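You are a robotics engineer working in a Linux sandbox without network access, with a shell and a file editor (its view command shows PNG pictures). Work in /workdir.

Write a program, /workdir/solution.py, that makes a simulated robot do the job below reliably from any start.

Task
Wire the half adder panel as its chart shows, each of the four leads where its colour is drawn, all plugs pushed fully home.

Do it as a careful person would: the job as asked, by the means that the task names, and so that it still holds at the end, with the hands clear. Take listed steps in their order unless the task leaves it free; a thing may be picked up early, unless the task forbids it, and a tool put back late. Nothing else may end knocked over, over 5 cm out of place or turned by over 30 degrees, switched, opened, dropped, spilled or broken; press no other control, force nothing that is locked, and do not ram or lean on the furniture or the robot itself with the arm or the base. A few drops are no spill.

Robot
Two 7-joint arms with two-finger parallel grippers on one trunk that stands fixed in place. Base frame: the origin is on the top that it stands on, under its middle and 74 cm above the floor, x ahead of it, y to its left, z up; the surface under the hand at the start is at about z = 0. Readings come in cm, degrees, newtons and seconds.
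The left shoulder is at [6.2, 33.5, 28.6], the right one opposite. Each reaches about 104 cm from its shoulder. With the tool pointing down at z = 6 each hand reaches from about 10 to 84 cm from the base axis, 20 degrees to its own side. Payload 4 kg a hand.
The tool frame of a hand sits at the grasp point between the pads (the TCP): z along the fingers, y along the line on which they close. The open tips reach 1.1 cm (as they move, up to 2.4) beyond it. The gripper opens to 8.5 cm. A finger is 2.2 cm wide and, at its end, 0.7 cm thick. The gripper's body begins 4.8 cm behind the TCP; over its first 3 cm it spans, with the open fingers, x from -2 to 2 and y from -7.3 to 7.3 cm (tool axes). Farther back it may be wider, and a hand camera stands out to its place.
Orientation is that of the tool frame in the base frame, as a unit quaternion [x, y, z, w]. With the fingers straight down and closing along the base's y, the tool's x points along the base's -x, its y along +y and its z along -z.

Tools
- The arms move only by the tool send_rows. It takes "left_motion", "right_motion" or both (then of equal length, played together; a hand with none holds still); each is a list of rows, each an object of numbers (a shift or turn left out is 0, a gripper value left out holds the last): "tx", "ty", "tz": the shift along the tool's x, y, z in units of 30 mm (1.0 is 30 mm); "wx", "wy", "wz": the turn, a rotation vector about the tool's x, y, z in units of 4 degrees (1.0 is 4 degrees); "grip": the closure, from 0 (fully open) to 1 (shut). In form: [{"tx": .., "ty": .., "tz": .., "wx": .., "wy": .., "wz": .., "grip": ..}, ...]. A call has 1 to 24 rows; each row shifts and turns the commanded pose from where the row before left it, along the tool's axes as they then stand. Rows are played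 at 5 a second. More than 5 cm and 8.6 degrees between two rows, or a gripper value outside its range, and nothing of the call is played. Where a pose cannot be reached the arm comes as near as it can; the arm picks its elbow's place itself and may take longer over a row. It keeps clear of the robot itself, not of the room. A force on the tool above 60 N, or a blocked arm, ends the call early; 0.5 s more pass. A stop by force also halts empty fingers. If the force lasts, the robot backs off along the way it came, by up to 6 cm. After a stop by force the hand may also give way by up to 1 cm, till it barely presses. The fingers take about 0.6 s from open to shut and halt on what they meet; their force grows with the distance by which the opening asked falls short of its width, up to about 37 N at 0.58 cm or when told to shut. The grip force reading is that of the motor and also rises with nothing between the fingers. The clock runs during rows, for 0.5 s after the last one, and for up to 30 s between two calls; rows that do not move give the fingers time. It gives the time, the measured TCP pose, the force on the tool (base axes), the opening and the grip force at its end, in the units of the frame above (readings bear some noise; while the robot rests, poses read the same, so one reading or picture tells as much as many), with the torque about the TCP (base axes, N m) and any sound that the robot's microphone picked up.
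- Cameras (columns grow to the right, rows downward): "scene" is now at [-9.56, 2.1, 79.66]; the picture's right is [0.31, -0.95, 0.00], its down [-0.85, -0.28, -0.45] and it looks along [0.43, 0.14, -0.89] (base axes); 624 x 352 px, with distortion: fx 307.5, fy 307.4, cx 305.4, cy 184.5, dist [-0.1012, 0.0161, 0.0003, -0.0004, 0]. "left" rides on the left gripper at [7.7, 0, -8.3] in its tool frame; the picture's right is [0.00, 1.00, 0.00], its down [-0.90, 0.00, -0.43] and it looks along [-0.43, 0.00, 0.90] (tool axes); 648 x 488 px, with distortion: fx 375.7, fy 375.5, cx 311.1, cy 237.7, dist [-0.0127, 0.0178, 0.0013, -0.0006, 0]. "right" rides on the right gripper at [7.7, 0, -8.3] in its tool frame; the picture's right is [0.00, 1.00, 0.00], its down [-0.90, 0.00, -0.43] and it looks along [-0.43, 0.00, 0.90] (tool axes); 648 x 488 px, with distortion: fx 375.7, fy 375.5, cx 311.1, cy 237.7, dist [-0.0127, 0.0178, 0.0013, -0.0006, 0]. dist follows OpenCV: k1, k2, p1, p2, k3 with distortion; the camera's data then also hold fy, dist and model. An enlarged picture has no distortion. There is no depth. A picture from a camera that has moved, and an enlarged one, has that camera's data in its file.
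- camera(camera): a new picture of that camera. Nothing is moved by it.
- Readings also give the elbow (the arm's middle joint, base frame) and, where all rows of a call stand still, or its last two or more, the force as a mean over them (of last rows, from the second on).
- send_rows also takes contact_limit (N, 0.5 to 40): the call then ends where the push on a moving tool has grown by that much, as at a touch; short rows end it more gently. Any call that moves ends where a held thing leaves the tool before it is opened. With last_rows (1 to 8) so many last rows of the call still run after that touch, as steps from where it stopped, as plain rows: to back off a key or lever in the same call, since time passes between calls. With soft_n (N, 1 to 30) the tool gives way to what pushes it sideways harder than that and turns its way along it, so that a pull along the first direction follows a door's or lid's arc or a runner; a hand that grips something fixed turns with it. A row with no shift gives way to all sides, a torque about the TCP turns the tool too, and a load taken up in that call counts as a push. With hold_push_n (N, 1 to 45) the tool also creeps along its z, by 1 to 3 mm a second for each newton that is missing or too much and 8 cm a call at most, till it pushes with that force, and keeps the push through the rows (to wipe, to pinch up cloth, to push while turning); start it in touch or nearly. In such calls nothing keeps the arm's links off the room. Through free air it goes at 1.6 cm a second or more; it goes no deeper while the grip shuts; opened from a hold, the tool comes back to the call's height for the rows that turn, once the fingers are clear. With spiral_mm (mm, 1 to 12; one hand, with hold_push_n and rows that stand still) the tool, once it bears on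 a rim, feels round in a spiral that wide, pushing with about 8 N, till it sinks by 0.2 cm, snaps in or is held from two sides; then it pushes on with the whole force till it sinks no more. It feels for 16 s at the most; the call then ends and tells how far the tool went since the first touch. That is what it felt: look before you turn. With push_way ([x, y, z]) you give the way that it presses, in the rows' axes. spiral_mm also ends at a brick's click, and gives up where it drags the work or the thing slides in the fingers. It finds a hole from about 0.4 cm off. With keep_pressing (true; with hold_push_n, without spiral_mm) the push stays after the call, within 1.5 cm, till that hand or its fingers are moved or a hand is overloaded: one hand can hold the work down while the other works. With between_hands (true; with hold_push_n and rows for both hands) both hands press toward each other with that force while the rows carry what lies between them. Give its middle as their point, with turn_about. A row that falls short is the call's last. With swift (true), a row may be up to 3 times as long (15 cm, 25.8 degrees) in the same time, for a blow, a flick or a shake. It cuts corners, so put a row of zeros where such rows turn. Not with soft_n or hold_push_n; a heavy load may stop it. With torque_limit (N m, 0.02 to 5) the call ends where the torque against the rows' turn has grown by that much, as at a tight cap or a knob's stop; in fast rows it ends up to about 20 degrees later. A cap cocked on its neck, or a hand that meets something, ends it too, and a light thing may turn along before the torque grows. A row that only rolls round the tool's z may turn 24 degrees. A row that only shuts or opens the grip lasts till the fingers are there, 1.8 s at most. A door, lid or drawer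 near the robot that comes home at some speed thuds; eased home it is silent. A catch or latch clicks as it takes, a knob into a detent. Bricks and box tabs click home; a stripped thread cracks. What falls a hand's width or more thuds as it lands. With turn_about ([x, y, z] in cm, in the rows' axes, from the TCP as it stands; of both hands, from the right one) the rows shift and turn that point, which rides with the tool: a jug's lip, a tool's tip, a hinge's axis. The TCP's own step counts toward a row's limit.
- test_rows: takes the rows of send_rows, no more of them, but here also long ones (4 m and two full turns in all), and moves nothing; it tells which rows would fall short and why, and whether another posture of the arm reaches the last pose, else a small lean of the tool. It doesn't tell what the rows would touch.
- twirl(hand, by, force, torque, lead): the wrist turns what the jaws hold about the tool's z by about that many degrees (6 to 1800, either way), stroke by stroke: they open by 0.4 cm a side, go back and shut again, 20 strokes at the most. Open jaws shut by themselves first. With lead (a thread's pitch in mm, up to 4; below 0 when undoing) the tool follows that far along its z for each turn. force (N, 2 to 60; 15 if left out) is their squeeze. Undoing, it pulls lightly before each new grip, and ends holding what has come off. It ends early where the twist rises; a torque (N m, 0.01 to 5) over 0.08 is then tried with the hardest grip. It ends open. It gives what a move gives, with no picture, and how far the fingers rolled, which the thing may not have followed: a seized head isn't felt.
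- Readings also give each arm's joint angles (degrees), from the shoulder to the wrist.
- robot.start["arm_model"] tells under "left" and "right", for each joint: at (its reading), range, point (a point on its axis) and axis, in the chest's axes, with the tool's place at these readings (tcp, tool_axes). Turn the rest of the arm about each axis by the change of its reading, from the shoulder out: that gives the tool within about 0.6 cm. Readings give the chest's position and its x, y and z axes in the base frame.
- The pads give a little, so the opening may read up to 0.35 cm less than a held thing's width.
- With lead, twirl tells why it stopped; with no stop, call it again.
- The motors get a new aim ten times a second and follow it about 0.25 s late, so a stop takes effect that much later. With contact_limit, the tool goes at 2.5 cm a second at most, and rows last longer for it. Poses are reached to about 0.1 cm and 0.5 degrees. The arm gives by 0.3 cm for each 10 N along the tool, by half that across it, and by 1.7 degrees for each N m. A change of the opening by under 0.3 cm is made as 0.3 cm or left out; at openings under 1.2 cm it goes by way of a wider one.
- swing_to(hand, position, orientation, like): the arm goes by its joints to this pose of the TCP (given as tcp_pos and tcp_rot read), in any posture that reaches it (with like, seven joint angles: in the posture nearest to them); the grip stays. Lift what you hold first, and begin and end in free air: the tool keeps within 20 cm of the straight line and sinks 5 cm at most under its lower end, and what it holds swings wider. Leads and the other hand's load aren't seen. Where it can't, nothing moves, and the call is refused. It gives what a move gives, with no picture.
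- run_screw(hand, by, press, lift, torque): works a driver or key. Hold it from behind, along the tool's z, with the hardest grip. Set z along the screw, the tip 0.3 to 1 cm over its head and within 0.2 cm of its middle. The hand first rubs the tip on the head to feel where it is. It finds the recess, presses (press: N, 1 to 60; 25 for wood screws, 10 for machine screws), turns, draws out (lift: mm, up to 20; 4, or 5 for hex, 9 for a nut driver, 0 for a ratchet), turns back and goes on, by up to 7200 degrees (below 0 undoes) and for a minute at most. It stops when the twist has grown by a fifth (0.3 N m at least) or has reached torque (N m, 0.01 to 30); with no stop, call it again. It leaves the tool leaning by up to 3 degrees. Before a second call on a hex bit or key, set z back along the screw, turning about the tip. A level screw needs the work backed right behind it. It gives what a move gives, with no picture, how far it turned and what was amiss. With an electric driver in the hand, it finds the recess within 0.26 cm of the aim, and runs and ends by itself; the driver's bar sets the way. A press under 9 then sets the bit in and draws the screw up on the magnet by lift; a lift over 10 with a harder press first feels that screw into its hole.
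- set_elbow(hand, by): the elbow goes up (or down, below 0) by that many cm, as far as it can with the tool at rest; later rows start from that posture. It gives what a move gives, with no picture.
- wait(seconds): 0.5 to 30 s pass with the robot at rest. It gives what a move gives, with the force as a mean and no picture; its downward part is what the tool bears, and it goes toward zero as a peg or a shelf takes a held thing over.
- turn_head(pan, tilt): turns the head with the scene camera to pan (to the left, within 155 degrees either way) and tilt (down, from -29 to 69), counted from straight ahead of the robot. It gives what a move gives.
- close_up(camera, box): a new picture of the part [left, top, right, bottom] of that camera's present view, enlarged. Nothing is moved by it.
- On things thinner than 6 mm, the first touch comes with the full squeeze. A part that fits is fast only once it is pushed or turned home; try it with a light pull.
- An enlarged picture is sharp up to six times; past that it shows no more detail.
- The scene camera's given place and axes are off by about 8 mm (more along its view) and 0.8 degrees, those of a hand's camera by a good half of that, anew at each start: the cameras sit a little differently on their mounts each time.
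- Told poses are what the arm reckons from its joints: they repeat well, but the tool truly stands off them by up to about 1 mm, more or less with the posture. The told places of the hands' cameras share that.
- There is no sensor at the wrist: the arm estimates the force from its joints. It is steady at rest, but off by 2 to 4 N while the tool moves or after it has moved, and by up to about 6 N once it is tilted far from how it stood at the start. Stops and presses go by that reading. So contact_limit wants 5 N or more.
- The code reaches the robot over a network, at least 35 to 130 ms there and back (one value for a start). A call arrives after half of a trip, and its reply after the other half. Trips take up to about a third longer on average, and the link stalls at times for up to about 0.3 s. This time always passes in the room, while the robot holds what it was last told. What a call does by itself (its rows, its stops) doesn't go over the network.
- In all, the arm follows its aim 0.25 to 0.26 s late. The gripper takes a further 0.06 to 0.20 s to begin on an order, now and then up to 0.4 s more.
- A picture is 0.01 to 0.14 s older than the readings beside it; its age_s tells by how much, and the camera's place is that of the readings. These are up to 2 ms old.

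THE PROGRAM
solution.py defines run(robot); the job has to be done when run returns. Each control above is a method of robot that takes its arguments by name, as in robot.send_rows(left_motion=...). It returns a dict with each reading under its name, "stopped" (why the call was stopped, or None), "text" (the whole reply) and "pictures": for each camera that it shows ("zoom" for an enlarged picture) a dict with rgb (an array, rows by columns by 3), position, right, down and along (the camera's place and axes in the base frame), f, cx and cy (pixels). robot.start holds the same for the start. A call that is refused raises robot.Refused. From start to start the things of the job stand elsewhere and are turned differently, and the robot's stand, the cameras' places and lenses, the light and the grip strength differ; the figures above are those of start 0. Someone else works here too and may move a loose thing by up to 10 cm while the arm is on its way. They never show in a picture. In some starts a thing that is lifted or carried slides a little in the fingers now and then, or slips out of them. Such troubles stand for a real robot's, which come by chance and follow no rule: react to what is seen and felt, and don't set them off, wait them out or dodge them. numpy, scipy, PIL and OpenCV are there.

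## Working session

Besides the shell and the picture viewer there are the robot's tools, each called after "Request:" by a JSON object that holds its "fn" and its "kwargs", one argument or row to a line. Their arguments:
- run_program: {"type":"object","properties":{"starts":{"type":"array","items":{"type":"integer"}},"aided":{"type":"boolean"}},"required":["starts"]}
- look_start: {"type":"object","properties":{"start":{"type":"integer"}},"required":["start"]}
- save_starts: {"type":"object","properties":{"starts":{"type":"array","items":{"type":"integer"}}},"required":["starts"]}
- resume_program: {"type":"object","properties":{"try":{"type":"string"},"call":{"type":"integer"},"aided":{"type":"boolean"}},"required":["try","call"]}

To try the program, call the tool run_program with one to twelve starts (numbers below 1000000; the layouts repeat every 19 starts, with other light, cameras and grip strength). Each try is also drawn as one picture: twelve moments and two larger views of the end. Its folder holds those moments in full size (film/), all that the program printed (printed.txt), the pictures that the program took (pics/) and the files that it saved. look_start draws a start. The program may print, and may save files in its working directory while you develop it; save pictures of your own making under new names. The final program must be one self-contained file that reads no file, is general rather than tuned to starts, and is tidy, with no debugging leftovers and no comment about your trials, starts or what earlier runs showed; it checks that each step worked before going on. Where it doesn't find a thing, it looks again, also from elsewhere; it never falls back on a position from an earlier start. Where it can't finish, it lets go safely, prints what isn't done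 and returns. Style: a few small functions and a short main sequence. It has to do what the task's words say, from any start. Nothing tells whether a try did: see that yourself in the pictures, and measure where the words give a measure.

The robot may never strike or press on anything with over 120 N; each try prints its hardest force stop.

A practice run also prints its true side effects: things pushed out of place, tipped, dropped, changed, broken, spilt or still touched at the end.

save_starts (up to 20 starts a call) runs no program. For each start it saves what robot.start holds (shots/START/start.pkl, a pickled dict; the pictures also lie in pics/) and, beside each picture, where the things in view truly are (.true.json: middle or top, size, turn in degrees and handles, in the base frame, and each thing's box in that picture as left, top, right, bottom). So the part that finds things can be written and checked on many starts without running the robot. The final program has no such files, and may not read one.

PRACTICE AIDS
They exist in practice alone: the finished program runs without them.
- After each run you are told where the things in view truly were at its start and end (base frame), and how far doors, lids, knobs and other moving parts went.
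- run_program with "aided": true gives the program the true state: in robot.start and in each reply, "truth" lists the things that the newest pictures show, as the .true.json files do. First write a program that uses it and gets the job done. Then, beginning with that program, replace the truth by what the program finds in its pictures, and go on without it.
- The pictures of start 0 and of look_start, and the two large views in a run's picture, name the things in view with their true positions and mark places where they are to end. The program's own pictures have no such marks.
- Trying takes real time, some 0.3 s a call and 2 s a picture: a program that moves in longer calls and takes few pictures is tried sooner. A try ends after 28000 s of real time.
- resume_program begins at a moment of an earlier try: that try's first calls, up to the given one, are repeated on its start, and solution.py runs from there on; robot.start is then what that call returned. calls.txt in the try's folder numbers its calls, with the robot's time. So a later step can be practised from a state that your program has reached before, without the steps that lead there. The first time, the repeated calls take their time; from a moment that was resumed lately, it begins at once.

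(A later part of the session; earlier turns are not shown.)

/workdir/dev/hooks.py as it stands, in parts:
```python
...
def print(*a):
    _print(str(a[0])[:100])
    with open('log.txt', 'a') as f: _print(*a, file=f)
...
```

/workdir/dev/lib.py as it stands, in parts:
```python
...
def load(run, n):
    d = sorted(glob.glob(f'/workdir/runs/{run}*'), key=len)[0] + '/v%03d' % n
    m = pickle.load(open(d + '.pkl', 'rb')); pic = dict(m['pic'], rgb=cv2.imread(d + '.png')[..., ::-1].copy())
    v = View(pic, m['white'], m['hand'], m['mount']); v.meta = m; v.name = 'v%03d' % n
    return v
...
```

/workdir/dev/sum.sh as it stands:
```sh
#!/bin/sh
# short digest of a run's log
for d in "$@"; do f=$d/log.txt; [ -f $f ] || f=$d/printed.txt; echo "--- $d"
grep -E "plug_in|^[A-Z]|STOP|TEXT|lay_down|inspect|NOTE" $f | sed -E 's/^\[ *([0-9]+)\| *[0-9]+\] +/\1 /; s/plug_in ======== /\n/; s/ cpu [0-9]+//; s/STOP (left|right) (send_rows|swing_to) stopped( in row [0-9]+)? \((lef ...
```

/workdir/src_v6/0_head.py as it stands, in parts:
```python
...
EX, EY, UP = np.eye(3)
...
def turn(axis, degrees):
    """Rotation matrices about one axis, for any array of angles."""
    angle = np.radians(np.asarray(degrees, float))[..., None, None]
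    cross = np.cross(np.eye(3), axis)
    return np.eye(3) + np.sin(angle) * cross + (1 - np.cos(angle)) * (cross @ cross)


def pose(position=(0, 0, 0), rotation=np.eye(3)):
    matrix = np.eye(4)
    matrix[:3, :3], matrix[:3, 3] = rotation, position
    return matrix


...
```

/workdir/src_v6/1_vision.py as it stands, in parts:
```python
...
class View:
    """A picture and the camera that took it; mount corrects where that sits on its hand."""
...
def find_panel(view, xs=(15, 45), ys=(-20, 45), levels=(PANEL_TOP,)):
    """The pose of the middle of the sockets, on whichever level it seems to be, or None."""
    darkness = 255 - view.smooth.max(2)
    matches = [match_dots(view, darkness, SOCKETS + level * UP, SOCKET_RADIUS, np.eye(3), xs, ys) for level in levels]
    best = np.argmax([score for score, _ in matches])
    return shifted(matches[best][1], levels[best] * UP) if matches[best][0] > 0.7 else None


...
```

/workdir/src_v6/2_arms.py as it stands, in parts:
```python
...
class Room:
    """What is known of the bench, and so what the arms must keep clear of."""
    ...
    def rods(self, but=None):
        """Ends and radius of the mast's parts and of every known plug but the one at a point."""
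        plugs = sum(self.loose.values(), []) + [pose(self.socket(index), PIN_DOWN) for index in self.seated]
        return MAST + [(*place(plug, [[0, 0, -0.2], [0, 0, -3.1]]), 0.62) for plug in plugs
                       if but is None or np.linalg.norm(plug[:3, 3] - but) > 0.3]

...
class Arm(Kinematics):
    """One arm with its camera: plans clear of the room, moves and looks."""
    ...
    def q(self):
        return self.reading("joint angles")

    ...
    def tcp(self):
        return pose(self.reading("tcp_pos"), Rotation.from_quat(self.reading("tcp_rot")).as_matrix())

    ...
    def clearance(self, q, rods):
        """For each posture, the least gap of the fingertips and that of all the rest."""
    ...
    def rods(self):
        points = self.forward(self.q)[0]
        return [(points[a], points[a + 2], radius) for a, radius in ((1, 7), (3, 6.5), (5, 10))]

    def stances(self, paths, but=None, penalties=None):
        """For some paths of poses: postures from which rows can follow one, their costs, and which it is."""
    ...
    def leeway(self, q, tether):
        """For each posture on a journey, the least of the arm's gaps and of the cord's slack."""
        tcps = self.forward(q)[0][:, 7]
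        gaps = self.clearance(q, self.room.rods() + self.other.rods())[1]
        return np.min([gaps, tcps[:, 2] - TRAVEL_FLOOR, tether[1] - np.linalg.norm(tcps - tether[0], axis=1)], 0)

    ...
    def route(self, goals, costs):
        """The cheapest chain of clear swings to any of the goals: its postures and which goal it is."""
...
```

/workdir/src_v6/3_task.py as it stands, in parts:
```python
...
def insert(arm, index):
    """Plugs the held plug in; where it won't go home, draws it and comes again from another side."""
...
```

Request:
{"fn": "run_program", "kwargs": {
  "starts": [17,26,31,19,21,25,32,34,37,23,29,20],
  "aided": true
}}

```text
start 17: the program ran to its end; ended at 1175 s after 757 calls; force stops 0; side effects: none; picture: runs/023_start17/film.png
truly, at the start (base frame, cm): red patch lead middle [25.7, 8.2, 4.6]; red banana plug middle [16.4, 8.3, 0.6], turned -80.0 degrees; red banana plug middle [17.1, 4.4, 0.6], turned -80.0 degrees; yellow patch lead middle [30.5, 30.5, 0.3]; yellow banana plug middle [19.8, 28.8, 0.6], turned -70.0 degrees; yellow banana plug middle [21.1, 25.0, 0.6], turned -70.0 degrees; blue patch lead middle [25.8, 36.0, 0.3]; blue banana plug middle [15.0, 36.8, 0.6], turned -84.0 degrees; blue banana plug middle [15.4, 32.8, 0.6], turned -84.0 degrees; green patch lead middle [43.6, -9.0, 0.3]; green banana plug middle [33.3, -12.7, 0.6], turned -60.0 degrees; green banana plug middle [35.3, -16.2, 0.6], turned -60.0 degrees; half adder chart middle [62.5, 12.2, 13.3], turned -92.0 degrees; iron core middle [43.5, -29.0, 3.5], turned -85.0 degrees; thumb nut middle [35.5, -33.0, 0.8], turned 90.0 degrees; blue coil middle [27.0, -30.4, 2.3], turned -95.0 degrees
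truly, at the end (base frame, cm): red patch lead middle [40.0, 14.5, 5.0]; red banana plug middle [37.9, 17.2, 4.5], turned -177.0 degrees; red banana plug middle [37.9, 8.8, 4.5], turned -121.0 degrees; yellow patch lead middle [28.1, 16.5, 8.0]; yellow banana plug middle [30.3, 8.8, 4.5], turned -44.0 degrees; yellow banana plug middle [34.7, 17.2, 4.5], turned 0.0 degrees; blue patch lead middle [32.8, 18.2, 6.3]; blue banana plug middle [30.3, 17.2, 4.5], turned -15.0 degrees; blue banana plug middle [34.7, 8.8, 4.5], turned -29.0 degrees; green patch lead middle [25.7, 16.3, 6.2]; green banana plug middle [27.1, 17.2, 4.5], turned -180.0 degrees; green banana plug middle [27.1, 8.8, 4.5], turned -14.0 degrees
XOR lower: the left arm has no clear way
XOR lower: the left arm has no clear way
XOR lower: the left arm was stopped: stopped (left hand): the arm was blocked (upper arm on somethin
All eight plugs are home.

start 26: the program ran to its end; ended at 2322 s after 1627 calls; force stops 0; side effects: none; picture: runs/023_start26/film.png
truly, at the start (base frame, cm): red patch lead middle [44.0, -8.0, 0.3]; red banana plug middle [33.5, -4.9, 0.6], turned -96.0 degrees; red banana plug middle [33.1, -8.9, 0.6], turned -96.0 degrees; yellow patch lead middle [23.3, 25.7, 0.3]; yellow banana plug middle [13.0, 22.3, 0.6], turned -61.0 degrees; yellow banana plug middle [14.9, 18.8, 0.6], turned -61.0 degrees; blue patch lead middle [33.1, 31.4, 0.3]; blue banana plug middle [25.7, 39.4, 0.6], turned -127.0 degrees; blue banana plug middle [23.3, 36.2, 0.6], turned -127.0 degrees; green patch lead middle [24.7, -9.7, 0.3]; green banana plug middle [14.6, -5.6, 0.6], turned -102.0 degrees; green banana plug middle [13.8, -9.5, 0.6], turned -102.0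 degrees; half adder chart middle [62.4, 9.6, 13.3], turned -89.0 degrees; iron core middle [43.5, -29.0, 3.5], turned -85.0 degrees; blue coil middle [27.0, -30.4, 2.3], turned -95.0 degrees
truly, at the end (base frame, cm): red patch lead middle [35.9, 16.4, 7.5]; red banana plug middle [37.9, 17.2, 4.5], turned 0.0 degrees; red banana plug middle [37.9, 8.8, 4.5], turned 124.0 degrees; yellow patch lead middle [31.8, 15.6, 6.8]; yellow banana plug middle [30.3, 8.8, 4.5], turned 166.0 degrees; yellow banana plug middle [34.7, 17.2, 4.5], turned -90.0 degrees; blue patch lead middle [36.4, 17.3, 6.3]; blue banana plug middle [34.7, 8.8, 4.6], turned -101.0 degrees; blue banana plug middle [30.3, 17.3, 4.5], turned 96.0 degrees; green patch lead middle [31.0, 11.9, 6.7]; green banana plug middle [27.1, 8.8, 4.5], turned -104.0 degrees; green banana plug middle [27.1, 17.2, 4.5], turned -89.0 degrees
XOR lower: the right arm was stopped: stopped (right hand): the arm was blocked; the commanded pose 
B lower: the plug does not go home
solution.py:1500: RuntimeWarning: All-NaN slice encountered
  log(' rises', 'v%03d' % DEV['n'], '\n', R[:, 0].reshape(-1, 8), '\n  lev', np.nanmedian([levelled(x) for x in R[:, 0].reshape(-1, 8)], 0).round(3), '\n  true', R[-8:, 1]); log('NOTE undone', r, 'true', np.round(R[-8:, 1], 1))
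XOR upper: the fingers did not close on a plug in the socket
A upper: the fingers did not close on a plug in the socket
A upper: the fingers did not close on a plug in the socket
All eight plugs are home.

start 31: the program ran to its end; ended at 1568 s after 988 calls; force stops 0; side effects: none; picture: runs/023_start31/film.png
truly, at the start (base frame, cm): red patch lead middle [32.1, -9.4, 0.3]; red banana plug middle [23.6, -2.6, 0.6], turned -118.0 degrees; red banana plug middle [21.8, -6.2, 0.6], turned -118.0 degrees; yellow patch lead middle [45.7, 29.5, 0.3]; yellow banana plug middle [34.9, 28.8, 0.6], turned -76.0 degrees; yellow banana plug middle [35.7, 24.9, 0.6], turned -76.0 degrees; blue patch lead middle [22.1, 22.5, 0.3]; blue banana plug middle [13.0, 23.5, 0.6], turned -112.0 degrees; blue banana plug middle [11.5, 19.8, 0.6], turned -112.0 degrees; green patch lead middle [41.7, -21.7, 0.3]; green banana plug middle [32.7, -16.7, 0.6], turned -120.0 degrees; green banana plug middle [30.7, -20.1, 0.6], turned -120.0 degrees; half adder chart middle [61.7, 14.5, 13.3], turned -91.0 degrees; iron core middle [43.5, -29.0, 3.5], turned -85.0 degrees
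truly, at the end (base frame, cm): red patch lead middle [41.0, 15.1, 5.5]; red banana plug middle [37.9, 17.2, 4.5], turned -100.0 degrees; red banana plug middle [37.9, 8.8, 4.5], turned -105.0 degrees; yellow patch lead middle [29.6, 11.9, 5.9]; yellow banana plug middle [34.7, 17.2, 4.5], turned -13.0 degrees; yellow banana plug middle [30.3, 8.8, 4.5], turned -104.0 degrees; blue patch lead middle [30.9, 16.6, 7.0]; blue banana plug middle [30.3, 17.2, 4.5], turned 11.0 degrees; blue banana plug middle [34.7, 8.8, 4.5], turned -31.0 degrees; green patch lead middle [32.4, 12.7, 8.9]; green banana plug middle [27.1, 8.8, 4.5], turned -105.0 degrees; green banana plug middle [27.1, 17.2, 4.5], turned -45.0 degrees
All eight plugs are home.

start 19: the program ran to its end; ended at 1623 s after 1120 calls; force stops 0; side effects: none; picture: runs/023_start19/film.png
truly, at the start (base frame, cm): red patch lead middle [45.6, -5.8, 0.3]; red banana plug middle [36.5, -3.2, 0.6], turned -100.0 degrees; red banana plug middle [35.7, -7.1, 0.6], turned -100.0 degrees; yellow patch lead middle [25.9, 24.9, 0.3]; yellow banana plug middle [15.3, 22.6, 0.6], turned -67.0 degrees; yellow banana plug middle [16.8, 18.8, 0.6], turned -67.0 degrees; blue patch lead middle [35.7, 28.8, 0.4]; blue banana plug middle [25.8, 34.2, 0.6], turned -107.0 degrees; blue banana plug middle [24.9, 29.1, 0.6], turned -107.0 degrees; green patch lead middle [26.2, -6.9, 0.3]; green banana plug middle [16.8, -1.4, 0.6], turned -110.0 degrees; green banana plug middle [15.4, -5.2, 0.6], turned -110.0 degrees; half adder chart middle [61.7, 10.3, 13.3], turned -95.0 degrees; iron core middle [43.5, -29.0, 3.5], turned -85.0 degrees; blue coil middle [27.0, -30.4, 2.3], turned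 -95.0 degrees; thumb nut middle [35.5, -33.0, 0.8], turned 90.0 degrees
truly, at the end (base frame, cm): red patch lead middle [37.7, 15.4, 12.2]; red banana plug middle [37.9, 17.2, 4.6], turned 45.0 degrees; red banana plug middle [37.9, 8.8, 4.5], turned 29.0 degrees; yellow patch lead middle [31.7, 17.4, 6.8]; yellow banana plug middle [30.3, 8.8, 4.5], turned -150.0 degrees; yellow banana plug middle [34.7, 17.2, 4.5], turned -90.0 degrees; blue patch lead middle [35.7, 17.7, 7.7]; blue banana plug middle [30.3, 17.2, 4.6], turned -93.0 degrees; blue banana plug middle [34.7, 8.8, 4.5], turned -148.0 degrees; green patch lead middle [28.7, 17.1, 7.3]; green banana plug middle [27.1, 17.2, 4.5], turned 135.0 degrees; green banana plug middle [27.1, 8.8, 4.5], turned -104.0 degrees
B lower: the plug does not go home
All eight plugs are home.

start 21: the program crashed; ended at 2602 s after 1663 calls; force stops 0; side effects: none; picture: runs/023_start21/film.png
truly, at the start (base frame, cm): red patch lead middle [44.4, 9.0, 0.3]; red banana plug middle [34.5, 10.3, 0.6], turned -93.0 degrees; red banana plug middle [34.3, 6.3, 0.6], turned -93.0 degrees; yellow patch lead middle [26.8, 34.8, 3.0]; yellow banana plug middle [18.2, 39.9, 0.6], turned -113.0 degrees; yellow banana plug middle [16.6, 36.2, 0.6], turned -113.0 degrees; blue patch lead middle [34.9, 44.0, 0.3]; blue banana plug middle [27.1, 51.5, 0.6], turned -123.0 degrees; blue banana plug middle [24.9, 48.2, 0.6], turned -123.0 degrees; green patch lead middle [31.2, 2.7, 0.3]; green banana plug middle [20.2, 2.8, 0.6], turned -75.0 degrees; green banana plug middle [21.2, -1.1, 0.6], turned -75.0 degrees; iron core middle [43.5, -14.0, 3.5], turned -85.0 degrees; blue coil middle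 [27.0, -15.4, 2.3], turned -95.0 degrees; thumb nut middle [35.5, -18.0, 0.8], turned 90.0 degrees; half adder chart middle [60.2, 26.2, 13.3], turned -92.0 degrees
truly, at the end (base frame, cm): red patch lead middle [38.1, 26.0, 5.5]; red banana plug middle [37.9, 32.2, 4.5], turned -135.0 degrees; red banana plug middle [37.9, 23.8, 4.5], turned 30.0 degrees; yellow patch lead middle [30.6, 25.9, 5.5]; yellow banana plug middle [34.7, 32.3, 4.5], turned -61.0 degrees; yellow banana plug middle [30.3, 23.8, 4.5], turned 18.0 degrees; blue patch lead middle [31.2, 29.4, 6.5]; blue banana plug middle [30.3, 32.2, 4.5], turned 180.0 degrees; blue banana plug middle [34.7, 23.8, 4.5], turned -34.0 degrees; green patch lead middle [32.3, 28.3, 7.0]; green banana plug middle [27.1, 32.2, 4.5], turned -151.0 degrees; half adder chart middle [60.2, 26.2, 13.3], turned -92.0 degrees; iron core middle [43.5, -14.0, 3.5], turned -85.0 degrees; blue coil middle [27.0, -15.4, 2.3], turned -95.0 degrees; thumb nut middle [35.5, -18.0, 0.8], turned 90.0 degrees
A upper: the right arm was stopped: stopped (right hand): the held thing left the tool; the commande
B upper: the fingers did not close on a plug in the socket
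B upper: the plug does not go home
B upper: the fingers did not close on a plug in the socket
time cap

start 25: the program ran to its end; ended at 1287 s after 838 calls; force stops 0; side effects: none; picture: runs/023_start25/film.png
truly, at the start (base frame, cm): red patch lead middle [41.3, -5.4, 0.3]; red banana plug middle [32.5, -3.4, 0.6], turned -88.0 degrees; red banana plug middle [32.7, -7.3, 0.6], turned -87.0 degrees; yellow patch lead middle [25.8, 20.8, 2.0]; yellow banana plug middle [15.7, 18.6, 0.6], turned -66.0 degrees; yellow banana plug middle [17.3, 15.0, 0.6], turned -66.0 degrees; blue patch lead middle [27.4, 27.1, 0.3]; blue banana plug middle [16.6, 28.2, 0.6], turned -85.0 degrees; blue banana plug middle [16.9, 24.2, 0.6], turned -85.0 degrees; green patch lead middle [32.4, -10.3, 0.3]; green banana plug middle [23.0, -4.4, 0.6], turned -104.0 degrees; green banana plug middle [22.0, -8.3, 0.6], turned -104.0 degrees; half adder chart middle [55.5, 14.5, 13.3], turned -91.0 degrees; iron core middle [43.5, -29.0, 3.5], turned -85.0 degrees; thumb nut middle [35.5, -33.0, 0.8], turned 90.0 degrees; blue coil middle [27.0, -30.4, 2.3], turned -95.0 degrees
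truly, at the end (base frame, cm): red patch lead middle [37.7, 16.2, 12.2]; red banana plug middle [37.9, 17.2, 4.5], turned -30.0 degrees; red banana plug middle [37.9, 8.8, 4.5], turned 13.0 degrees; yellow patch lead middle [32.5, 17.0, 7.4]; yellow banana plug middle [34.7, 17.2, 4.5], turned -89.0 degrees; yellow banana plug middle [30.3, 8.8, 4.5], turned -103.0 degrees; blue patch lead middle [34.5, 16.9, 7.1]; blue banana plug middle [30.3, 17.2, 4.5], turned -135.0 degrees; blue banana plug middle [34.7, 8.8, 4.5], turned -104.0 degrees; green patch lead middle [26.3, 17.6, 6.0]; green banana plug middle [27.1, 8.8, 4.5], turned -104.0 degrees; green banana plug middle [27.1, 17.2, 4.5], turned -44.0 degrees
All eight plugs are home.

start 32: the program ran to its end; ended at 3 s after 2 calls; force stops 0; side effects: none; picture: runs/023_start32/film.png
truly, at the start (base frame, cm): red patch lead middle [45.1, -5.3, 0.3]; red banana plug middle [34.0, -4.6, 0.6], turned -74.0 degrees; red banana plug middle [35.1, -8.4, 0.6], turned -74.0 degrees; yellow patch lead middle [27.2, 24.6, 0.3]; yellow banana plug middle [18.6, 29.4, 0.6], turned -125.0 degrees; yellow banana plug middle [16.3, 26.1, 0.6], turned -125.0 degrees; blue patch lead middle [38.0, 34.6, 0.3]; blue banana plug middle [27.2, 35.1, 0.6], turned -83.0 degrees; blue banana plug middle [27.7, 31.1, 0.6], turned -83.0 degrees; green patch lead middle [40.9, -21.2, 0.3]; green banana plug middle [32.3, -15.6, 0.6], turned -125.0 degrees; green banana plug middle [30.1, -18.9, 0.6], turned -125.0 degrees; half adder chart middle [55.8, 19.0, 13.3], turned -85.0 degrees; iron core middle [43.5, -29.0, 3.5], turned -85.0 degrees; thumb nut middle [35.5, -33.0, 0.8], turned 90.0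 degrees; blue coil middle [27.0, -30.4, 2.3], turned -95.0 degrees
truly, at the end (base frame, cm): red patch lead middle [45.1, -5.3, 0.3]; red banana plug middle [34.0, -4.6, 0.6], turned -74.0 degrees; red banana plug middle [35.1, -8.4, 0.6], turned -74.0 degrees; yellow patch lead middle [27.2, 24.6, 0.3]; yellow banana plug middle [18.6, 29.4, 0.6], turned -125.0 degrees; yellow banana plug middle [16.3, 26.1, 0.6], turned -125.0 degrees; blue patch lead middle [38.0, 34.6, 0.3]; blue banana plug middle [27.2, 35.1, 0.6], turned -83.0 degrees; blue banana plug middle [27.7, 31.1, 0.6], turned -83.0 degrees; green patch lead middle [40.9, -21.2, 0.3]; green banana plug middle [32.3, -15.6, 0.6], turned -125.0 degrees; green banana plug middle [30.1, -18.9, 0.6], turned -125.0 degrees; half adder chart middle [55.8, 19.0, 13.3], turned -85.0 degrees; iron core middle [43.5, -29.0, 3.5], turned -85.0 degrees; thumb nut middle [35.5, -33.0, 0.8], turned 90.0 degrees; blue coil middle [27.0, -30.4, 2.3], turned -95.0 degrees
Stopped: the left arm has no clear way
Not seen to be home: XOR upper, A upper, A lower, XOR lower, B upper, AND upper, AND lower, B lower

start 34: the program ran to its end; ended at 1629 s after 989 calls; force stops 0; side effects: none; picture: runs/023_start34/film.png
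truly, at the start (base frame, cm): red patch lead middle [30.9, 2.3, 0.3]; red banana plug middle [20.8, 6.3, 0.6], turned -101.0 degrees; red banana plug middle [20.0, 2.4, 0.6], turned -101.0 degrees; yellow patch lead middle [46.8, 38.0, 0.3]; yellow banana plug middle [37.8, 40.7, 0.6], turned -90.0 degrees; yellow banana plug middle [37.8, 36.7, 0.6], turned -90.0 degrees; blue patch lead middle [30.3, 41.9, 0.3]; blue banana plug middle [19.7, 39.9, 0.6], turned -69.0 degrees; blue banana plug middle [21.1, 36.2, 0.6], turned -69.0 degrees; green patch lead middle [39.2, -2.8, 0.3]; green banana plug middle [28.3, -2.7, 0.6], turned -80.0 degrees; green banana plug middle [29.0, -6.7, 0.6], turned -80.0 degrees; half adder chart middle [60.7, 23.0, 13.3], turned -89.0 degrees; iron core middle [43.5, -19.0, 3.5], turned -85.0 degrees; blue coil middle [27.0, -20.4, 2.3], turned -95.0 degrees; thumb nut middle [35.5, -23.0, 0.8], turned 90.0 degrees
truly, at the end (base frame, cm): red patch lead middle [38.3, 22.5, 5.5]; red banana plug middle [37.9, 27.2, 4.5], turned -92.0 degrees; red banana plug middle [37.9, 18.8, 4.5], turned -90.0 degrees; yellow patch lead middle [30.1, 23.8, 6.9]; yellow banana plug middle [30.3, 18.8, 4.5], turned 1.0 degrees; yellow banana plug middle [34.7, 27.2, 4.5], turned 119.0 degrees; blue patch lead middle [31.7, 19.4, 8.4]; blue banana plug middle [30.3, 27.2, 4.5], turned -16.0 degrees; blue banana plug middle [34.7, 18.8, 4.5], turned -14.0 degrees; green patch lead middle [28.0, 19.1, 6.8]; green banana plug middle [27.1, 18.8, 4.5], turned -16.0 degrees; green banana plug middle [27.1, 27.2, 4.5], turned 15.0 degrees
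A lower: the left arm has no clear way
All eight plugs are home.

start 37: the program ran to its end; ended at 1700 s after 1087 calls; force stops 0; side effects: none; picture: runs/023_start37/film.png
truly, at the start (base frame, cm): red patch lead middle [19.2, 17.8, 0.3]; red banana plug middle [11.4, 25.6, 0.6], turned -119.0 degrees; red banana plug middle [9.5, 22.1, 0.6], turned -119.0 degrees; yellow patch lead middle [39.9, 47.4, 2.3]; yellow banana plug middle [29.8, 50.2, 0.6], turned -84.0 degrees; yellow banana plug middle [30.2, 46.3, 0.6], turned -84.0 degrees; blue patch lead middle [28.2, 50.6, 0.3]; green patch lead middle [30.8, 0.1, 0.3]; green banana plug middle [20.7, 4.2, 0.6], turned -102.0 degrees; green banana plug middle [19.9, 0.3, 0.6], turned -102.0 degrees; iron core middle [38.5, -9.0, 3.5], turned -85.0 degrees; half adder chart middle [53.1, 36.8, 13.3], turned -82.0 degrees; thumb nut middle [30.5, -13.0, 0.8], turned 90.0 degrees; blue coil middle [22.0, -10.4, 2.3], turned -95.0 degrees; clamp bar middle [42.5, -27.0, 0.6], turned -88.0 degrees; transformer leaflet middle [57.9, -27.0, 13.3], turned -90.0 degrees
truly, at the end (base frame, cm): red patch lead middle [36.3, 32.0, 5.8]; red banana plug middle [32.9, 37.2, 4.5], turned 179.0 degrees; red banana plug middle [32.9, 28.8, 4.5], turned -29.0 degrees; yellow patch lead middle [29.1, 34.0, 6.8]; yellow banana plug middle [29.7, 37.2, 4.5], turned 92.0 degrees; yellow banana plug middle [25.3, 28.8, 4.5], turned -12.0 degrees; blue patch lead middle [24.9, 34.7, 6.1]; blue banana plug middle [25.3, 37.2, 4.5], turned -120.0 degrees; blue banana plug middle [29.7, 28.8, 4.5], turned -15.0 degrees; green patch lead middle [27.5, 33.5, 8.0]; green banana plug middle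 [22.1, 28.8, 4.5], turned -45.0 degrees; green banana plug middle [22.1, 37.2, 4.5], turned 15.0 degrees
A lower: no yellow plug lies so that it can be plugged in
A lower: no yellow plug lies so that it can be plugged in
A lower: no yellow plug lies so that it can be plugged in
All eight plugs are home.

start 23: the program ran to its end; ended at 1531 s after 950 calls; force stops 0; side effects: none; picture: runs/023_start23/film.png
truly, at the start (base frame, cm): red patch lead middle [27.4, -2.3, 0.3]; red banana plug middle [16.7, 0.3, 0.6], turned -90.0 degrees; red banana plug middle [16.7, -3.7, 0.6], turned -90.0 degrees; yellow patch lead middle [24.5, 24.0, 0.3]; yellow banana plug middle [13.9, 24.8, 0.6], turned -89.0 degrees; yellow banana plug middle [13.9, 20.8, 0.6], turned -89.0 degrees; blue patch lead middle [31.9, 30.5, 0.3]; blue banana plug middle [21.1, 31.9, 0.6], turned -87.0 degrees; blue banana plug middle [21.3, 27.9, 0.6], turned -87.0 degrees; green patch lead middle [42.2, -12.6, 0.3]; green banana plug middle [31.6, -15.5, 0.6], turned -60.0 degrees; green banana plug middle [33.6, -18.9, 0.6], turned -60.0 degrees; half adder chart middle [55.8, 12.8, 13.3], turned -89.0 degrees; iron core middle [43.5, -29.0, 3.5], turned -85.0 degrees; blue coil middle [27.0, -30.4, 2.3], turned -95.0 degrees; thumb nut middle [35.5, -33.0, 0.8], turned 90.0 degrees
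truly, at the end (base frame, cm): red patch lead middle [41.9, 14.3, 6.3]; red banana plug middle [37.9, 17.2, 4.5], turned 63.0 degrees; red banana plug middle [37.9, 8.8, 4.5], turned 106.0 degrees; yellow patch lead middle [30.5, 16.8, 10.9]; yellow banana plug middle [34.7, 17.2, 4.5], turned -90.0 degrees; yellow banana plug middle [30.3, 8.8, 4.5], turned 32.0 degrees; blue patch lead middle [27.4, 13.3, 5.9]; blue banana plug middle [30.3, 17.2, 4.5], turned 136.0 degrees; blue banana plug middle [34.7, 8.8, 4.5], turned -14.0 degrees; green patch lead middle [32.2, 13.0, 9.9]; green banana plug middle [27.1, 8.8, 4.5], turned -14.0 degrees; green banana plug middle [27.1, 17.2, 4.5], turned 0.0 degrees
solution.py:1500: RuntimeWarning: All-NaN slice encountered
  log(' rises', 'v%03d' % DEV['n'], '\n', R[:, 0].reshape(-1, 8), '\n  lev', np.nanmedian([levelled(x) for x in R[:, 0].reshape(-1, 8)], 0).round(3), '\n  true', R[-8:, 1]); log('NOTE undone', r, 'true', np.round(R[-8:, 1], 1))
XOR upper: the fingers did not close on a plug in the socket
XOR upper: the red plug is not where it was seen
All eight plugs are home.

start 29: the program ran to its end; ended at 1215 s after 753 calls; force stops 0; side effects: none; picture: runs/023_start29/film.png
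truly, at the start (base frame, cm): red patch lead middle [30.2, -3.0, 0.3]; red banana plug middle [19.3, -2.4, 0.6], turned -80.0 degrees; red banana plug middle [20.0, -6.3, 0.6], turned -80.0 degrees; yellow patch lead middle [30.8, 26.7, 0.3]; yellow banana plug middle [20.1, 28.6, 0.6], turned -89.0 degrees; yellow banana plug middle [20.1, 24.6, 0.6], turned -89.0 degrees; blue patch lead middle [40.3, 29.7, 0.4]; blue banana plug middle [29.5, 31.9, 0.6], turned -88.0 degrees; blue banana plug middle [29.7, 26.8, 0.6], turned -87.0 degrees; green patch lead middle [26.8, -11.0, 0.3]; green banana plug middle [16.0, -9.7, 0.6], turned -86.0 degrees; green banana plug middle [16.2, -13.7, 0.6], turned -86.0 degrees; half adder chart middle [59.2, 3.3, 13.3], turned -88.0 degrees; iron core middle [43.5, -29.0, 3.5], turned -85.0 degrees; blue coil middle [27.0, -30.4, 2.3], turned -95.0 degrees; thumb nut middle [35.5, -33.0, 0.8], turned 90.0 degrees
truly, at the end (base frame, cm): red patch lead middle [36.4, 10.8, 5.5]; red banana plug middle [37.9, 17.2, 4.5], turned 79.0 degrees; red banana plug middle [37.9, 8.8, 4.5], turned -120.0 degrees; yellow patch lead middle [32.3, 17.4, 6.8]; yellow banana plug middle [30.3, 8.8, 4.5], turned -45.0 degrees; yellow banana plug middle [34.7, 17.2, 4.5], turned -90.0 degrees; blue patch lead middle [34.2, 17.1, 7.3]; blue banana plug middle [34.7, 8.8, 4.5], turned -14.0 degrees; blue banana plug middle [30.3, 17.2, 4.5], turned 30.0 degrees; green patch lead middle [28.7, 9.6, 7.2]; green banana plug middle [27.1, 8.8, 4.5], turned -15.0 degrees; green banana plug middle [27.1, 17.2, 4.5], turned -44.0 degrees
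All eight plugs are home.

start 20: the program ran to its end; ended at 1600 s after 998 calls; force stops 0; side effects: none; picture: runs/023_start20/film.png
truly, at the start (base frame, cm): red patch lead middle [28.5, -3.7, 0.3]; red banana plug middle [17.7, -3.6, 0.6], turned -80.0 degrees; red banana plug middle [18.3, -7.5, 0.6], turned -80.0 degrees; yellow patch lead middle [27.1, 22.8, 0.3]; yellow banana plug middle [17.1, 21.9, 0.6], turned -84.0 degrees; yellow banana plug middle [17.5, 18.0, 0.6], turned -84.0 degrees; blue patch lead middle [24.7, 27.3, 0.3]; blue banana plug middle [15.7, 30.2, 0.6], turned -120.0 degrees; blue banana plug middle [13.7, 26.8, 0.6], turned -120.0 degrees; green patch lead middle [40.6, -18.8, 0.3]; green banana plug middle [29.9, -16.7, 0.6], turned -90.0 degrees; green banana plug middle [29.8, -20.7, 0.6], turned -90.0 degrees; half adder chart middle [56.5, 15.4, 13.3], turned -95.0 degrees; iron core middle [43.5, -29.0, 3.5], turned -85.0 degrees; blue coil middle [27.0, -30.4, 2.3], turned -95.0 degrees
truly, at the end (base frame, cm): red patch lead middle [42.3, 12.5, 6.8]; red banana plug middle [37.9, 17.2, 4.5], turned -180.0 degrees; red banana plug middle [37.9, 8.8, 4.5], turned -103.0 degrees; yellow patch lead middle [31.8, 14.3, 6.1]; yellow banana plug middle [34.7, 17.2, 4.5], turned -74.0 degrees; yellow banana plug middle [30.3, 8.8, 4.5], turned -29.0 degrees; blue patch lead middle [30.4, 9.5, 7.2]; blue banana plug middle [34.7, 8.8, 4.5], turned -103.0 degrees; blue banana plug middle [30.3, 17.2, 4.5], turned 61.0 degrees; green patch lead middle [32.1, 14.1, 6.9]; green banana plug middle [27.1, 8.8, 4.5], turned -103.0 degrees; green banana plug middle [27.1, 17.2, 4.5], turned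 61.0 degrees
AND upper: the plug did not come up with the hand
B lower: the plug did not come up with the hand
All eight plugs are home.
```

```bash
cd /workdir && dev/sum.sh runs/023_start*
```

```text
--- runs/023_start17

red 4|176 snap|189 rise -0.02 (0.0)|
red 0|261 sweep|295 snap|308 rise 0.01 (0.0)|
yellow 1|442 snap|452 rise 0.00 (0.0)|
blue 5|XOR lower: the left arm has no clear way|
blue 5|XOR lower: the left arm has no clear way|
blue 5|539 STOP the arm was blocked (upper arm on something outside)|XOR lower: the left arm was stopped: stopped (left hand): the arm was blocked (upper arm o|
blue 5|598 hoist|648 snap|660 rise -0.02 (0.0)|
blue 2|770 snap|781 rise 0.00 (0.0)|
yellow 6|876 snap|886 rise 0.00 (0.0)|
green 7|976 snap|988 rise 0.01 (0.0)|
green 3|1045 ref|1045 ref|1062 sweep|1090 snap|1101 rise 0.01 (0.0)|1107 inspect|1116 undone [0] true [0. 0. 0. 0. 0. 0. 0. 0.]|
red 0|1116 take_seated 0|1149 rise -0.00 (0.0)|1156 inspect|1164 undone [] true [0. 0. 0. 0. 0. 0. 0. 0.]|All eight plugs are home.|
--- runs/023_start19

red 4|148 lay_down |266 snap|281 rise -0.02 (0.0)|
red 0|359 STOP touch|376 snap|393 rise -0.03 (0.0)|
yellow 1|473 sweep|476 STOP touch|503 snap|519 rise -0.04 (0.0)|
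blue 5|614 STOP touch|630 snap|644 rise -0.01 (0.0)|
blue 2|719 sweep|749 snap|765 rise 0.00 (0.0)|
yellow 6|825 lay_down |952 sweep|982 snap|994 rise 0.01 (0.0)|
green 7|1075 sweep|1103 snap|1118 rise -0.02 (0.0)|
green 3|1195 sweep|1198 STOP touch|1218 STOP touch|1237 STOP touch|1247 STOP touch|1256 STOP touch|1266 STOP touch|1268 draw_out|1284 sweep|1287 STOP touch|1307 STOP touch|1317 STOP touch|1326 STOP touch|1367 rise 0.52 (0.6)|1390 rise 0.46 (0.5)|1414 rise 0.19 (0.2)|1416 draw_out|B lower: the plug does not go home|1421 lay_down |
green 3|1528 sweep|1532 STOP touch|1571 rise 0.63 (0.7)|1582 snap|1596 rise -0.02 (0.0)|1603 inspect|1615 undone [] true [0.1 0.  0.1 0.  0.  0.  0.  0. ]|All eight plugs are home.|
--- runs/023_start20

red 4|190 snap|208 rise -0.01 (0.0)|
red 0|272 lay_down |281 ref|407 rise 0.42 (0.4)|419 snap|435 rise -0.01 (0.0)|
yellow 1|524 sweep|557 snap|573 rise -0.00 (0.0)|
blue 5|649 sweep|678 snap|693 rise -0.02 (0.0)|
blue 2|771 sweep|803 snap|819 rise -0.02 (0.0)|
yellow 6|880 lay_down |976 STOP the held thing left the tool|976 thud|AND upper: the plug did not come up with the hand|
yellow 6|1035 lay_down |1143 STOP touch|1153 STOP touch|1170 snap|1183 rise -0.05 (0.0)|
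green 7|1250 hoist|1277 ref|1277 ref|1277 ref|1280 ref|1280 ref|1280 ref|1285 ref|1302 sweep|1334 snap|1349 rise -0.02 (0.0)|
green 3|1410 STOP the held thing left the tool|B lower: the plug did not come up with the hand|
green 3|1475 sweep|1504 snap|1523 rise -0.03 (0.0)|1529 inspect|1539 undone [2] true [0. 0. 0. 0. 0. 0. 0. 0.]|
blue 2|1539 take_seated 2|1576 rise 0.03 (0.0)|1582 inspect|1591 undone [] true [0. 0. 0. 0. 0. 0. 0. 0.]|All eight plugs are home.|
--- runs/023_start21

red 4|194 snap|210 rise -0.00 (0.0)|
red 0|276 STOP the held thing left the tool|A upper: the right arm was stopped: stopped (right hand): the held thing left the tool|
red 0|308 take_seated 4|327 draw_out|329 pop|332 hoist|376 snap|391 rise 0.01 (0.0)|471 sweep|505 snap|525 rise 0.02 (0.0)|
yellow 1|652 rise 0.58 (0.6)|681 rise 0.50 (0.5)|697 snap|711 rise 0.12 (0.1)|
blue 5|798 sweep|825 snap|836 rise 0.03 (0.0)|
blue 2|902 ref|902 ref|968 rise 0.71 (0.7)|999 rise 0.66 (0.7)|1002 draw_out|1007 ref|1007 ref|1007 ref|1011 ref|1011 ref|1038 sweep|1125 rise nan (nan)|B upper: the fingers did not close on a plug in the socket|
blue 2|1218 lay_down |1332 sweep|1396 rise 0.21 (0.2)|1415 snap|1426 rise 0.20 (0.2)|1428 draw_out|1430 pop|1449 sweep|1474 STOP touch|1512 rise 0.65 (0.7)|1542 rise 0.63 (0.6)|1545 draw_out|B upper: the plug does not go home|1549 lay_down |1549 ref|1561 ref|1561 ref|1563 ref|1565 ref|
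blue 2|1678 lay_down |1699 STOP the held thing left the tool|1709 STOP touch|1797 lay_down |1804 STOP touch|1905 STOP touch|1925 rise nan (nan)|B upper: the fingers did not close on a plug in the socket|
blue 2|2011 lay_down |2088 STOP touch|2112 sweep|2142 snap|2151 rise 0.01 (0.0)|
yellow 6|2234 sweep|2263 snap|2275 rise 0.05 (0.0)|
green 7|2358 sweep|2385 snap|2395 rise 0.03 (0.0)|
green 3|2465 ref|2465 ref|2465 ref|2484 sweep|2497 STOP touch|2512 snap|2523 rise 0.03 (0.0)|2530 inspect|2539 undone [1, 5] true [0.  0.1 0.  0.  0.  0.1 0.  0. ]|
yellow 1|2539 take_seated 1|2567 rise -0.00 (0.0)|
blue 5|2573 take_seated 5|2595 rise 0.02 (0.0)|
--- runs/023_start23

red 4|169 STOP touch|180 STOP touch|209 rise nan (nan)|
red 0|275 lay_down |399 snap|416 rise 0.01 (0.0)|
yellow 1|495 sweep|498 STOP touch|533 snap|544 rise -0.02 (0.0)|
blue 5|664 snap|678 rise -0.01 (0.0)|
blue 2|776 snap|784 rise 0.00 (0.0)|
yellow 6|895 snap|908 rise -0.02 (0.0)|
green 7|1004 snap|1015 rise -0.03 (0.0)|
green 3|1127 snap|1138 rise -0.03 (0.0)|1144 inspect|1153 undone [4, 0] true [ 0.  0.  0.  0. nan  0.  0.  0.]|
red 4|1153 take_seated 4|XOR upper: the fingers did not close on a plug in the socket|
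red 4|XOR upper: the red plug is not where it was seen|
red 4|1251 take_seated 0|1273 draw_out|1275 pop|1278 hoist|1323 snap|1334 rise -0.01 (0.0)|1408 ref|1408 ref|1409 ref|1452 snap|1466 rise -0.03 (0.0)|
red 0|1472 take_seated 0|1504 rise -0.04 (0.0)|1511 inspect|1521 undone [] true [0. 0. 0. 0. 0. 0. 0. 0.]|All eight plugs are home.|
--- runs/023_start25

red 4|154 lay_down |270 STOP touch|280 STOP touch|289 STOP touch|318 snap|331 rise 0.01 (0.0)|
red 0|434 snap|447 rise 0.03 (0.0)|
yellow 1|545 sweep|548 STOP touch|575 snap|590 rise 0.02 (0.0)|
blue 5|668 sweep|696 snap|711 rise -0.01 (0.0)|
blue 2|783 sweep|812 snap|830 rise 0.02 (0.0)|
yellow 6|923 sweep|953 snap|966 rise 0.04 (0.0)|
green 7|1046 sweep|1050 STOP touch|1077 snap|1091 rise -0.01 (0.0)|
green 3|1169 sweep|1172 STOP touch|1199 snap|1212 rise 0.01 (0.0)|1219 inspect|1231 undone [0] true [0.2 0.  0.  0.  0.  0.  0.  0. ]|
red 0|1231 take_seated 0|1264 rise 0.04 (0.0)|1270 inspect|1279 undone [] true [0. 0. 0. 0. 0. 0. 0. 0.]|All eight plugs are home.|
--- runs/023_start26

red 4|178 snap|193 rise 0.03 (0.0)|
red 0|288 snap|305 rise 0.03 (0.0)|
yellow 1|412 sweep|415 STOP touch|447 snap|461 rise -0.02 (0.0)|
blue 5|473 STOP the arm was blocked|XOR lower: the right arm was stopped: stopped (right hand): the arm was blocked|
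blue 5|477 TEXT heard: pop, thud pop, thud|610 rise 0.47 (0.4)|634 rise 0.37 (0.3)|640 snap|657 rise 0.04 (0.0)|
blue 2|733 sweep|780 rise 0.34 (0.3)|787 snap|804 rise -0.00 (0.0)|
yellow 6|864 lay_down |984 sweep|1017 snap|1029 rise 0.04 (0.0)|
green 7|1112 sweep|1142 snap|1155 rise 0.04 (0.0)|
green 3|1236 sweep|1240 STOP touch|1281 rise 0.63 (0.6)|1305 rise 0.54 (0.5)|1331 rise 0.52 (0.5)|1334 draw_out|1360 STOP touch|1380 STOP touch|1415 rise 0.52 (0.6)|1441 rise 0.50 (0.6)|1444 draw_out|B lower: the plug does not go home|1449 lay_down |1458 ref|
green 3|1604 snap|1612 rise -0.00 (0.0)|1619 inspect|1630 undone [4, 0, 2] true [0.3 0.  0.  0.  nan 0.  0.  0. ]|
red 4|1630 take_seated 4|XOR upper: the fingers did not close on a plug in the socket|
red 4|1691 ref|1693 ref|1752 snap|1763 rise 0.01 (0.0)|
red 0|1770 take_seated 0|1778 STOP touch|A upper: the fingers did not close on a plug in the socket|
red 0|1870 pop|1901 snap|1915 rise -0.03 (0.0)|
blue 2|1922 take_seated 2|1954 rise -0.07 (0.0)|1961 inspect|1964 pop|1970 undone [0, 2] true [nan  0.  0.  0.  0.  0.  0.  0.]|
red 0|1970 take_seated 0|A upper: the fingers did not close on a plug in the socket|
red 0|2053 sweep|2112 rise 0.81 (0.9)|2139 rise 0.55 (0.6)|2166 rise 0.44 (0.5)|2169 draw_out|2185 sweep|2216 snap|2233 rise -0.02 (0.0)|
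blue 2|2240 take_seated 2|2271 rise nan (0.0)|2296 rise nan (0.0)|2303 inspect|2312 undone [] true [0.  0.  0.  0.  0.  0.1 0.  0. ]|All eight plugs are home.|
--- runs/023_start29

red 4|187 snap|204 rise 0.02 (0.0)|
red 0|269 lay_down |385 snap|400 rise 0.05 (0.0)|
yellow 1|479 sweep|482 STOP touch|513 snap|527 rise 0.05 (0.0)|
blue 5|620 hoist|674 snap|686 rise 0.04 (0.0)|
blue 2|766 ref|802 snap|812 rise 0.03 (0.0)|
yellow 6|910 snap|923 rise 0.02 (0.0)|
green 7|1016 snap|1030 rise 0.01 (0.0)|
green 3|1131 snap|1142 rise 0.02 (0.0)|1148 inspect|1157 undone [0] true [0. 0. 0. 0. 0. 0. 0. 0.]|
red 0|1157 take_seated 0|1188 rise 0.04 (0.0)|1195 inspect|1203 undone [] true [0. 0. 0. 0. 0. 0. 0. 0.]|All eight plugs are home.|
--- runs/023_start31

red 4|184 snap|200 rise -0.01 (0.0)|
red 0|231 take_seated 4|249 draw_out|251 pop|254 hoist|293 snap|308 rise -0.01 (0.0)|391 sweep|423 snap|440 rise -0.05 (0.0)|
yellow 1|551 hoist|602 snap|612 rise 0.02 (0.0)|
blue 5|730 snap|742 rise 0.00 (0.0)|
blue 2|826 sweep|855 snap|871 rise -0.03 (0.0)|
yellow 6|959 sweep|988 snap|1003 rise -0.01 (0.0)|
green 7|1071 lay_down |1184 sweep|1224 rise 0.60 (0.6)|1245 rise 0.53 (0.5)|1268 rise 0.23 (0.3)|1271 draw_out|1286 sweep|1314 snap|1327 rise 0.03 (0.0)|
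green 3|1415 sweep|1418 STOP touch|1459 rise 0.67 (0.7)|1471 snap|1484 rise -0.01 (0.0)|1492 inspect|1504 undone [0] true [0. 0. 0. 0. 0. 0. 0. 0.]|
red 0|1504 take_seated 0|1542 rise -0.05 (0.0)|1548 inspect|1558 undone [] true [0. 0. 0. 0. 0. 0. 0. 0.]|All eight plugs are home.|
--- runs/023_start32
Stopped: the left arm has no clear way|Not seen to be home: XOR upper, A upper, A lower, XOR lower, B upper, AND upper, AND lower|
--- runs/023_start34

red 4|173 STOP touch|182 STOP touch|192 STOP touch|210 snap|227 rise 0.06 (0.0)|
red 0|295 lay_down |301 ref|301 ref|395 sweep|426 snap|437 rise 0.10 (0.0)|455 rise 0.11 (0.0)|473 rise 0.11 (0.0)|
yellow 1|542 lay_down |640 lay_down |761 sweep|763 STOP touch|764 STOP touch|765 STOP touch|767 STOP touch|768 STOP touch|771 STOP touch|772 STOP touch|774 STOP touch|781 STOP touch|792 STOP touch|796 draw_out|A lower: the left arm has no clear way|801 lay_down |
yellow 1|956 sweep|970 STOP touch|985 snap|997 rise 0.05 (0.0)|
blue 5|1057 hoist|1096 sweep|1123 snap|1135 rise 0.07 (0.0)|
blue 2|1214 sweep|1244 snap|1253 rise 0.10 (0.0)|1269 rise 0.11 (0.0)|
yellow 6|1358 snap|1368 rise 0.06 (0.0)|
green 7|1460 snap|1471 rise 0.07 (0.0)|
green 3|1574 snap|1584 rise 0.08 (0.0)|1601 rise 0.08 (0.0)|1608 inspect|1617 undone [] true [0. 0. 0. 0. 0. 0. 0. 0.]|All eight plugs are home.|
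--- runs/023_start37
64 reach|
red 4|176 snap|183 rise -0.03 (0.0)|
red 0|263 sweep|302 snap|312 rise -0.04 (0.0)|
yellow 1|333 reach|359 ref|389 lay_down |A lower: no yellow plug lies so that it can be plugged in|
yellow 1|A lower: no yellow plug lies so that it can be plugged in|
yellow 1|A lower: no yellow plug lies so that it can be plugged in|
yellow 1|826 hoist|857 ref|859 ref|863 ref|903 snap|915 rise -0.05 (0.0)|
blue 5|1012 snap|1027 rise -0.06 (0.0)|
blue 2|1095 ref|1113 sweep|1163 rise 0.47 (0.5)|1177 snap|1191 rise -0.04 (0.0)|
yellow 6|1212 reach|1309 snap|1323 rise -0.02 (0.0)|
green 7|1388 lay_down |1518 rise 0.40 (0.4)|1530 snap|1544 rise -0.01 (0.0)|
green 3|1624 sweep|1629 reach|1631 reach|1654 snap|1672 rise -0.04 (0.0)|1674 reach|1679 inspect|1689 undone [] true [0. 0. 0. 0. 0. 0. 0. 0.]|All eight plugs are home.|
```

```bash
cd /workdir && cat runs/023_start32/log.txt; cat runs/023_start32/calls.txt; ls runs/023_start32 runs/023_start32/pics shots | head -60
```

```text
[    0|   2]  locate_panel -> [32.19 12.3   3.4 ]
Stopped: the left arm has no clear way
Not seen to be home: XOR upper, A upper, A lower, XOR lower, B upper, AND upper, AND lower, B lower
1 0.1 s camera
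2 2.7 s send_rows
runs/023_start32:
calls.txt
film
film.png
log.txt
pics
printed.txt
solution.py

runs/023_start32/pics:
000_left.json
000_left.png
000_right.json
000_right.png
000_scene.json
000_scene.png
001_scene.json
001_scene.png

shots:
0
1
10
11
12
13
14
15
16
17
18
2
3
4
5
6
7
8
9
```

Request:
{"fn": "save_starts", "kwargs": {
  "starts": [32,21,26,23,37,34,20,19,31,25,29]
}}

```text
shots/32: start.pkl, pics/000_scene.true.json, pics/000_right.true.json, pics/000_left.true.json
shots/21: start.pkl, pics/000_scene.true.json, pics/000_right.true.json, pics/000_left.true.json
shots/26: start.pkl, pics/000_scene.true.json, pics/000_right.true.json, pics/000_left.true.json
shots/23: start.pkl, pics/000_scene.true.json, pics/000_right.true.json, pics/000_left.true.json
shots/37: start.pkl, pics/000_scene.true.json, pics/000_right.true.json, pics/000_left.true.json
shots/34: start.pkl, pics/000_scene.true.json, pics/000_right.true.json, pics/000_left.true.json
shots/20: start.pkl, pics/000_scene.true.json, pics/000_right.true.json, pics/000_left.true.json
shots/19: start.pkl, pics/000_scene.true.json, pics/000_right.true.json, pics/000_left.true.json
shots/31: start.pkl, pics/000_scene.true.json, pics/000_right.true.json, pics/000_left.true.json
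shots/25: start.pkl, pics/000_scene.true.json, pics/000_right.true.json, pics/000_left.true.json
shots/29: start.pkl, pics/000_scene.true.json, pics/000_right.true.json, pics/000_left.true.json
```

```bash
cd /workdir && cat > dev/k27.py <<'EOF'
import sys,re,types; sys.path.insert(0,'dev')
from lib import *
def setup(n):
    start=pickle.load(open(f'shots/{n}/start.pkl','rb')); readings=dict(start); room=Room()
    fake=types.SimpleNamespace(start=start)
    arms=[Arm(fake,s,readings,room) for s in ('left','right')]
    arms[0].other,arms[1].other=arms[1],arms[0]
    room.panel=find_panel(View(start['pictures']['scene']))
    return arms,room,start
if __name__=='__main__':
  for n in sys.argv[1:]:
    arms,room,start=setup(n)
    print(n,room.panel[:3,3])
    for a in arms:
        print(a.side,a.q,a.tcp[:3,3],'room',a.clearance(a.q[None],room.rods())[1],'other',a.clearance(a.q[None],a.other.rods())[1])
        spot = [46, min(1.2 * a.shoulder[1], room.panel[1, 3] + 16), 70]
        goals,costs,idx=a.stances([[pose(spot, turn(EY, 125) @ turn(UP, roll))] for roll in range(0, 360, 30)])
        print(len(goals), np.sort(a.leeway(goals,(np.zeros(3),np.inf)))[::-1][:5] if len(goals) else '')
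        try: print(a.route(goals,10*costs))
        except Setback as e: print(e)
EOF
python dev/k27.py 32 13
```

```text
32 [32.19 12.3   3.4 ]
left [  28.4   11.    33.7   97.8   -6.4   73.  -173.4] [43.66 32.37 29.67] room [1.4] other [1.4]
250 [3.26 3.26 3.26 3.26 3.26]
(array([[  69.04,   27.29,   86.19,   72.75,  -13.05,   89.3 , -118.46],
       [  91.73,   29.23,  120.58,   69.67,  -23.69,   90.94, -135.13],
       [ 133.4 ,   19.98,  156.9 ,   68.99,  -25.42,   76.05, -135.35]]), np.int64(20))
right [ 20.6  27.4 -22.2  80.7  10.4  73.9 136.6] [45.65 -5.55 26.46] room [3.24] other [3.24]
574 [3.26 3.26 3.26 3.26 3.26]
(array([[-24.24, -13.13,   0.25,  67.74, -20.63,  74.  , 140.61]]), np.int64(116))
13 [30.99 13.4   3.4 ]
left [-127.8  -47.   -75.3   97.1  -45.4   95.7 -126.8] [43.57 32.49 28.55] room [3.25] other [1.39]
257 [3.26 3.26 3.26 3.26 3.26]
(array([[ -85.22,  -36.25,  -52.18,   87.75,  -28.76,   85.83, -121.12],
       [ -28.83,  -15.06,  -23.77,   74.93,   -6.97,   73.58, -124.19],
       [  -5.28,  -14.44,   -9.53,   68.2 ,    2.  ,   71.19, -124.91]]), np.int64(52))
right [ 28.2  13.4 -14.3  88.5   3.3  78.5 137.2] [36.85 -7.55 32.39] room [3.24] other [3.24]
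574 [3.26 3.26 3.26 3.26 3.26]
(array([[-24.21, -13.15,   0.26,  67.82, -20.64,  73.95, 140.63]]), np.int64(116))
```

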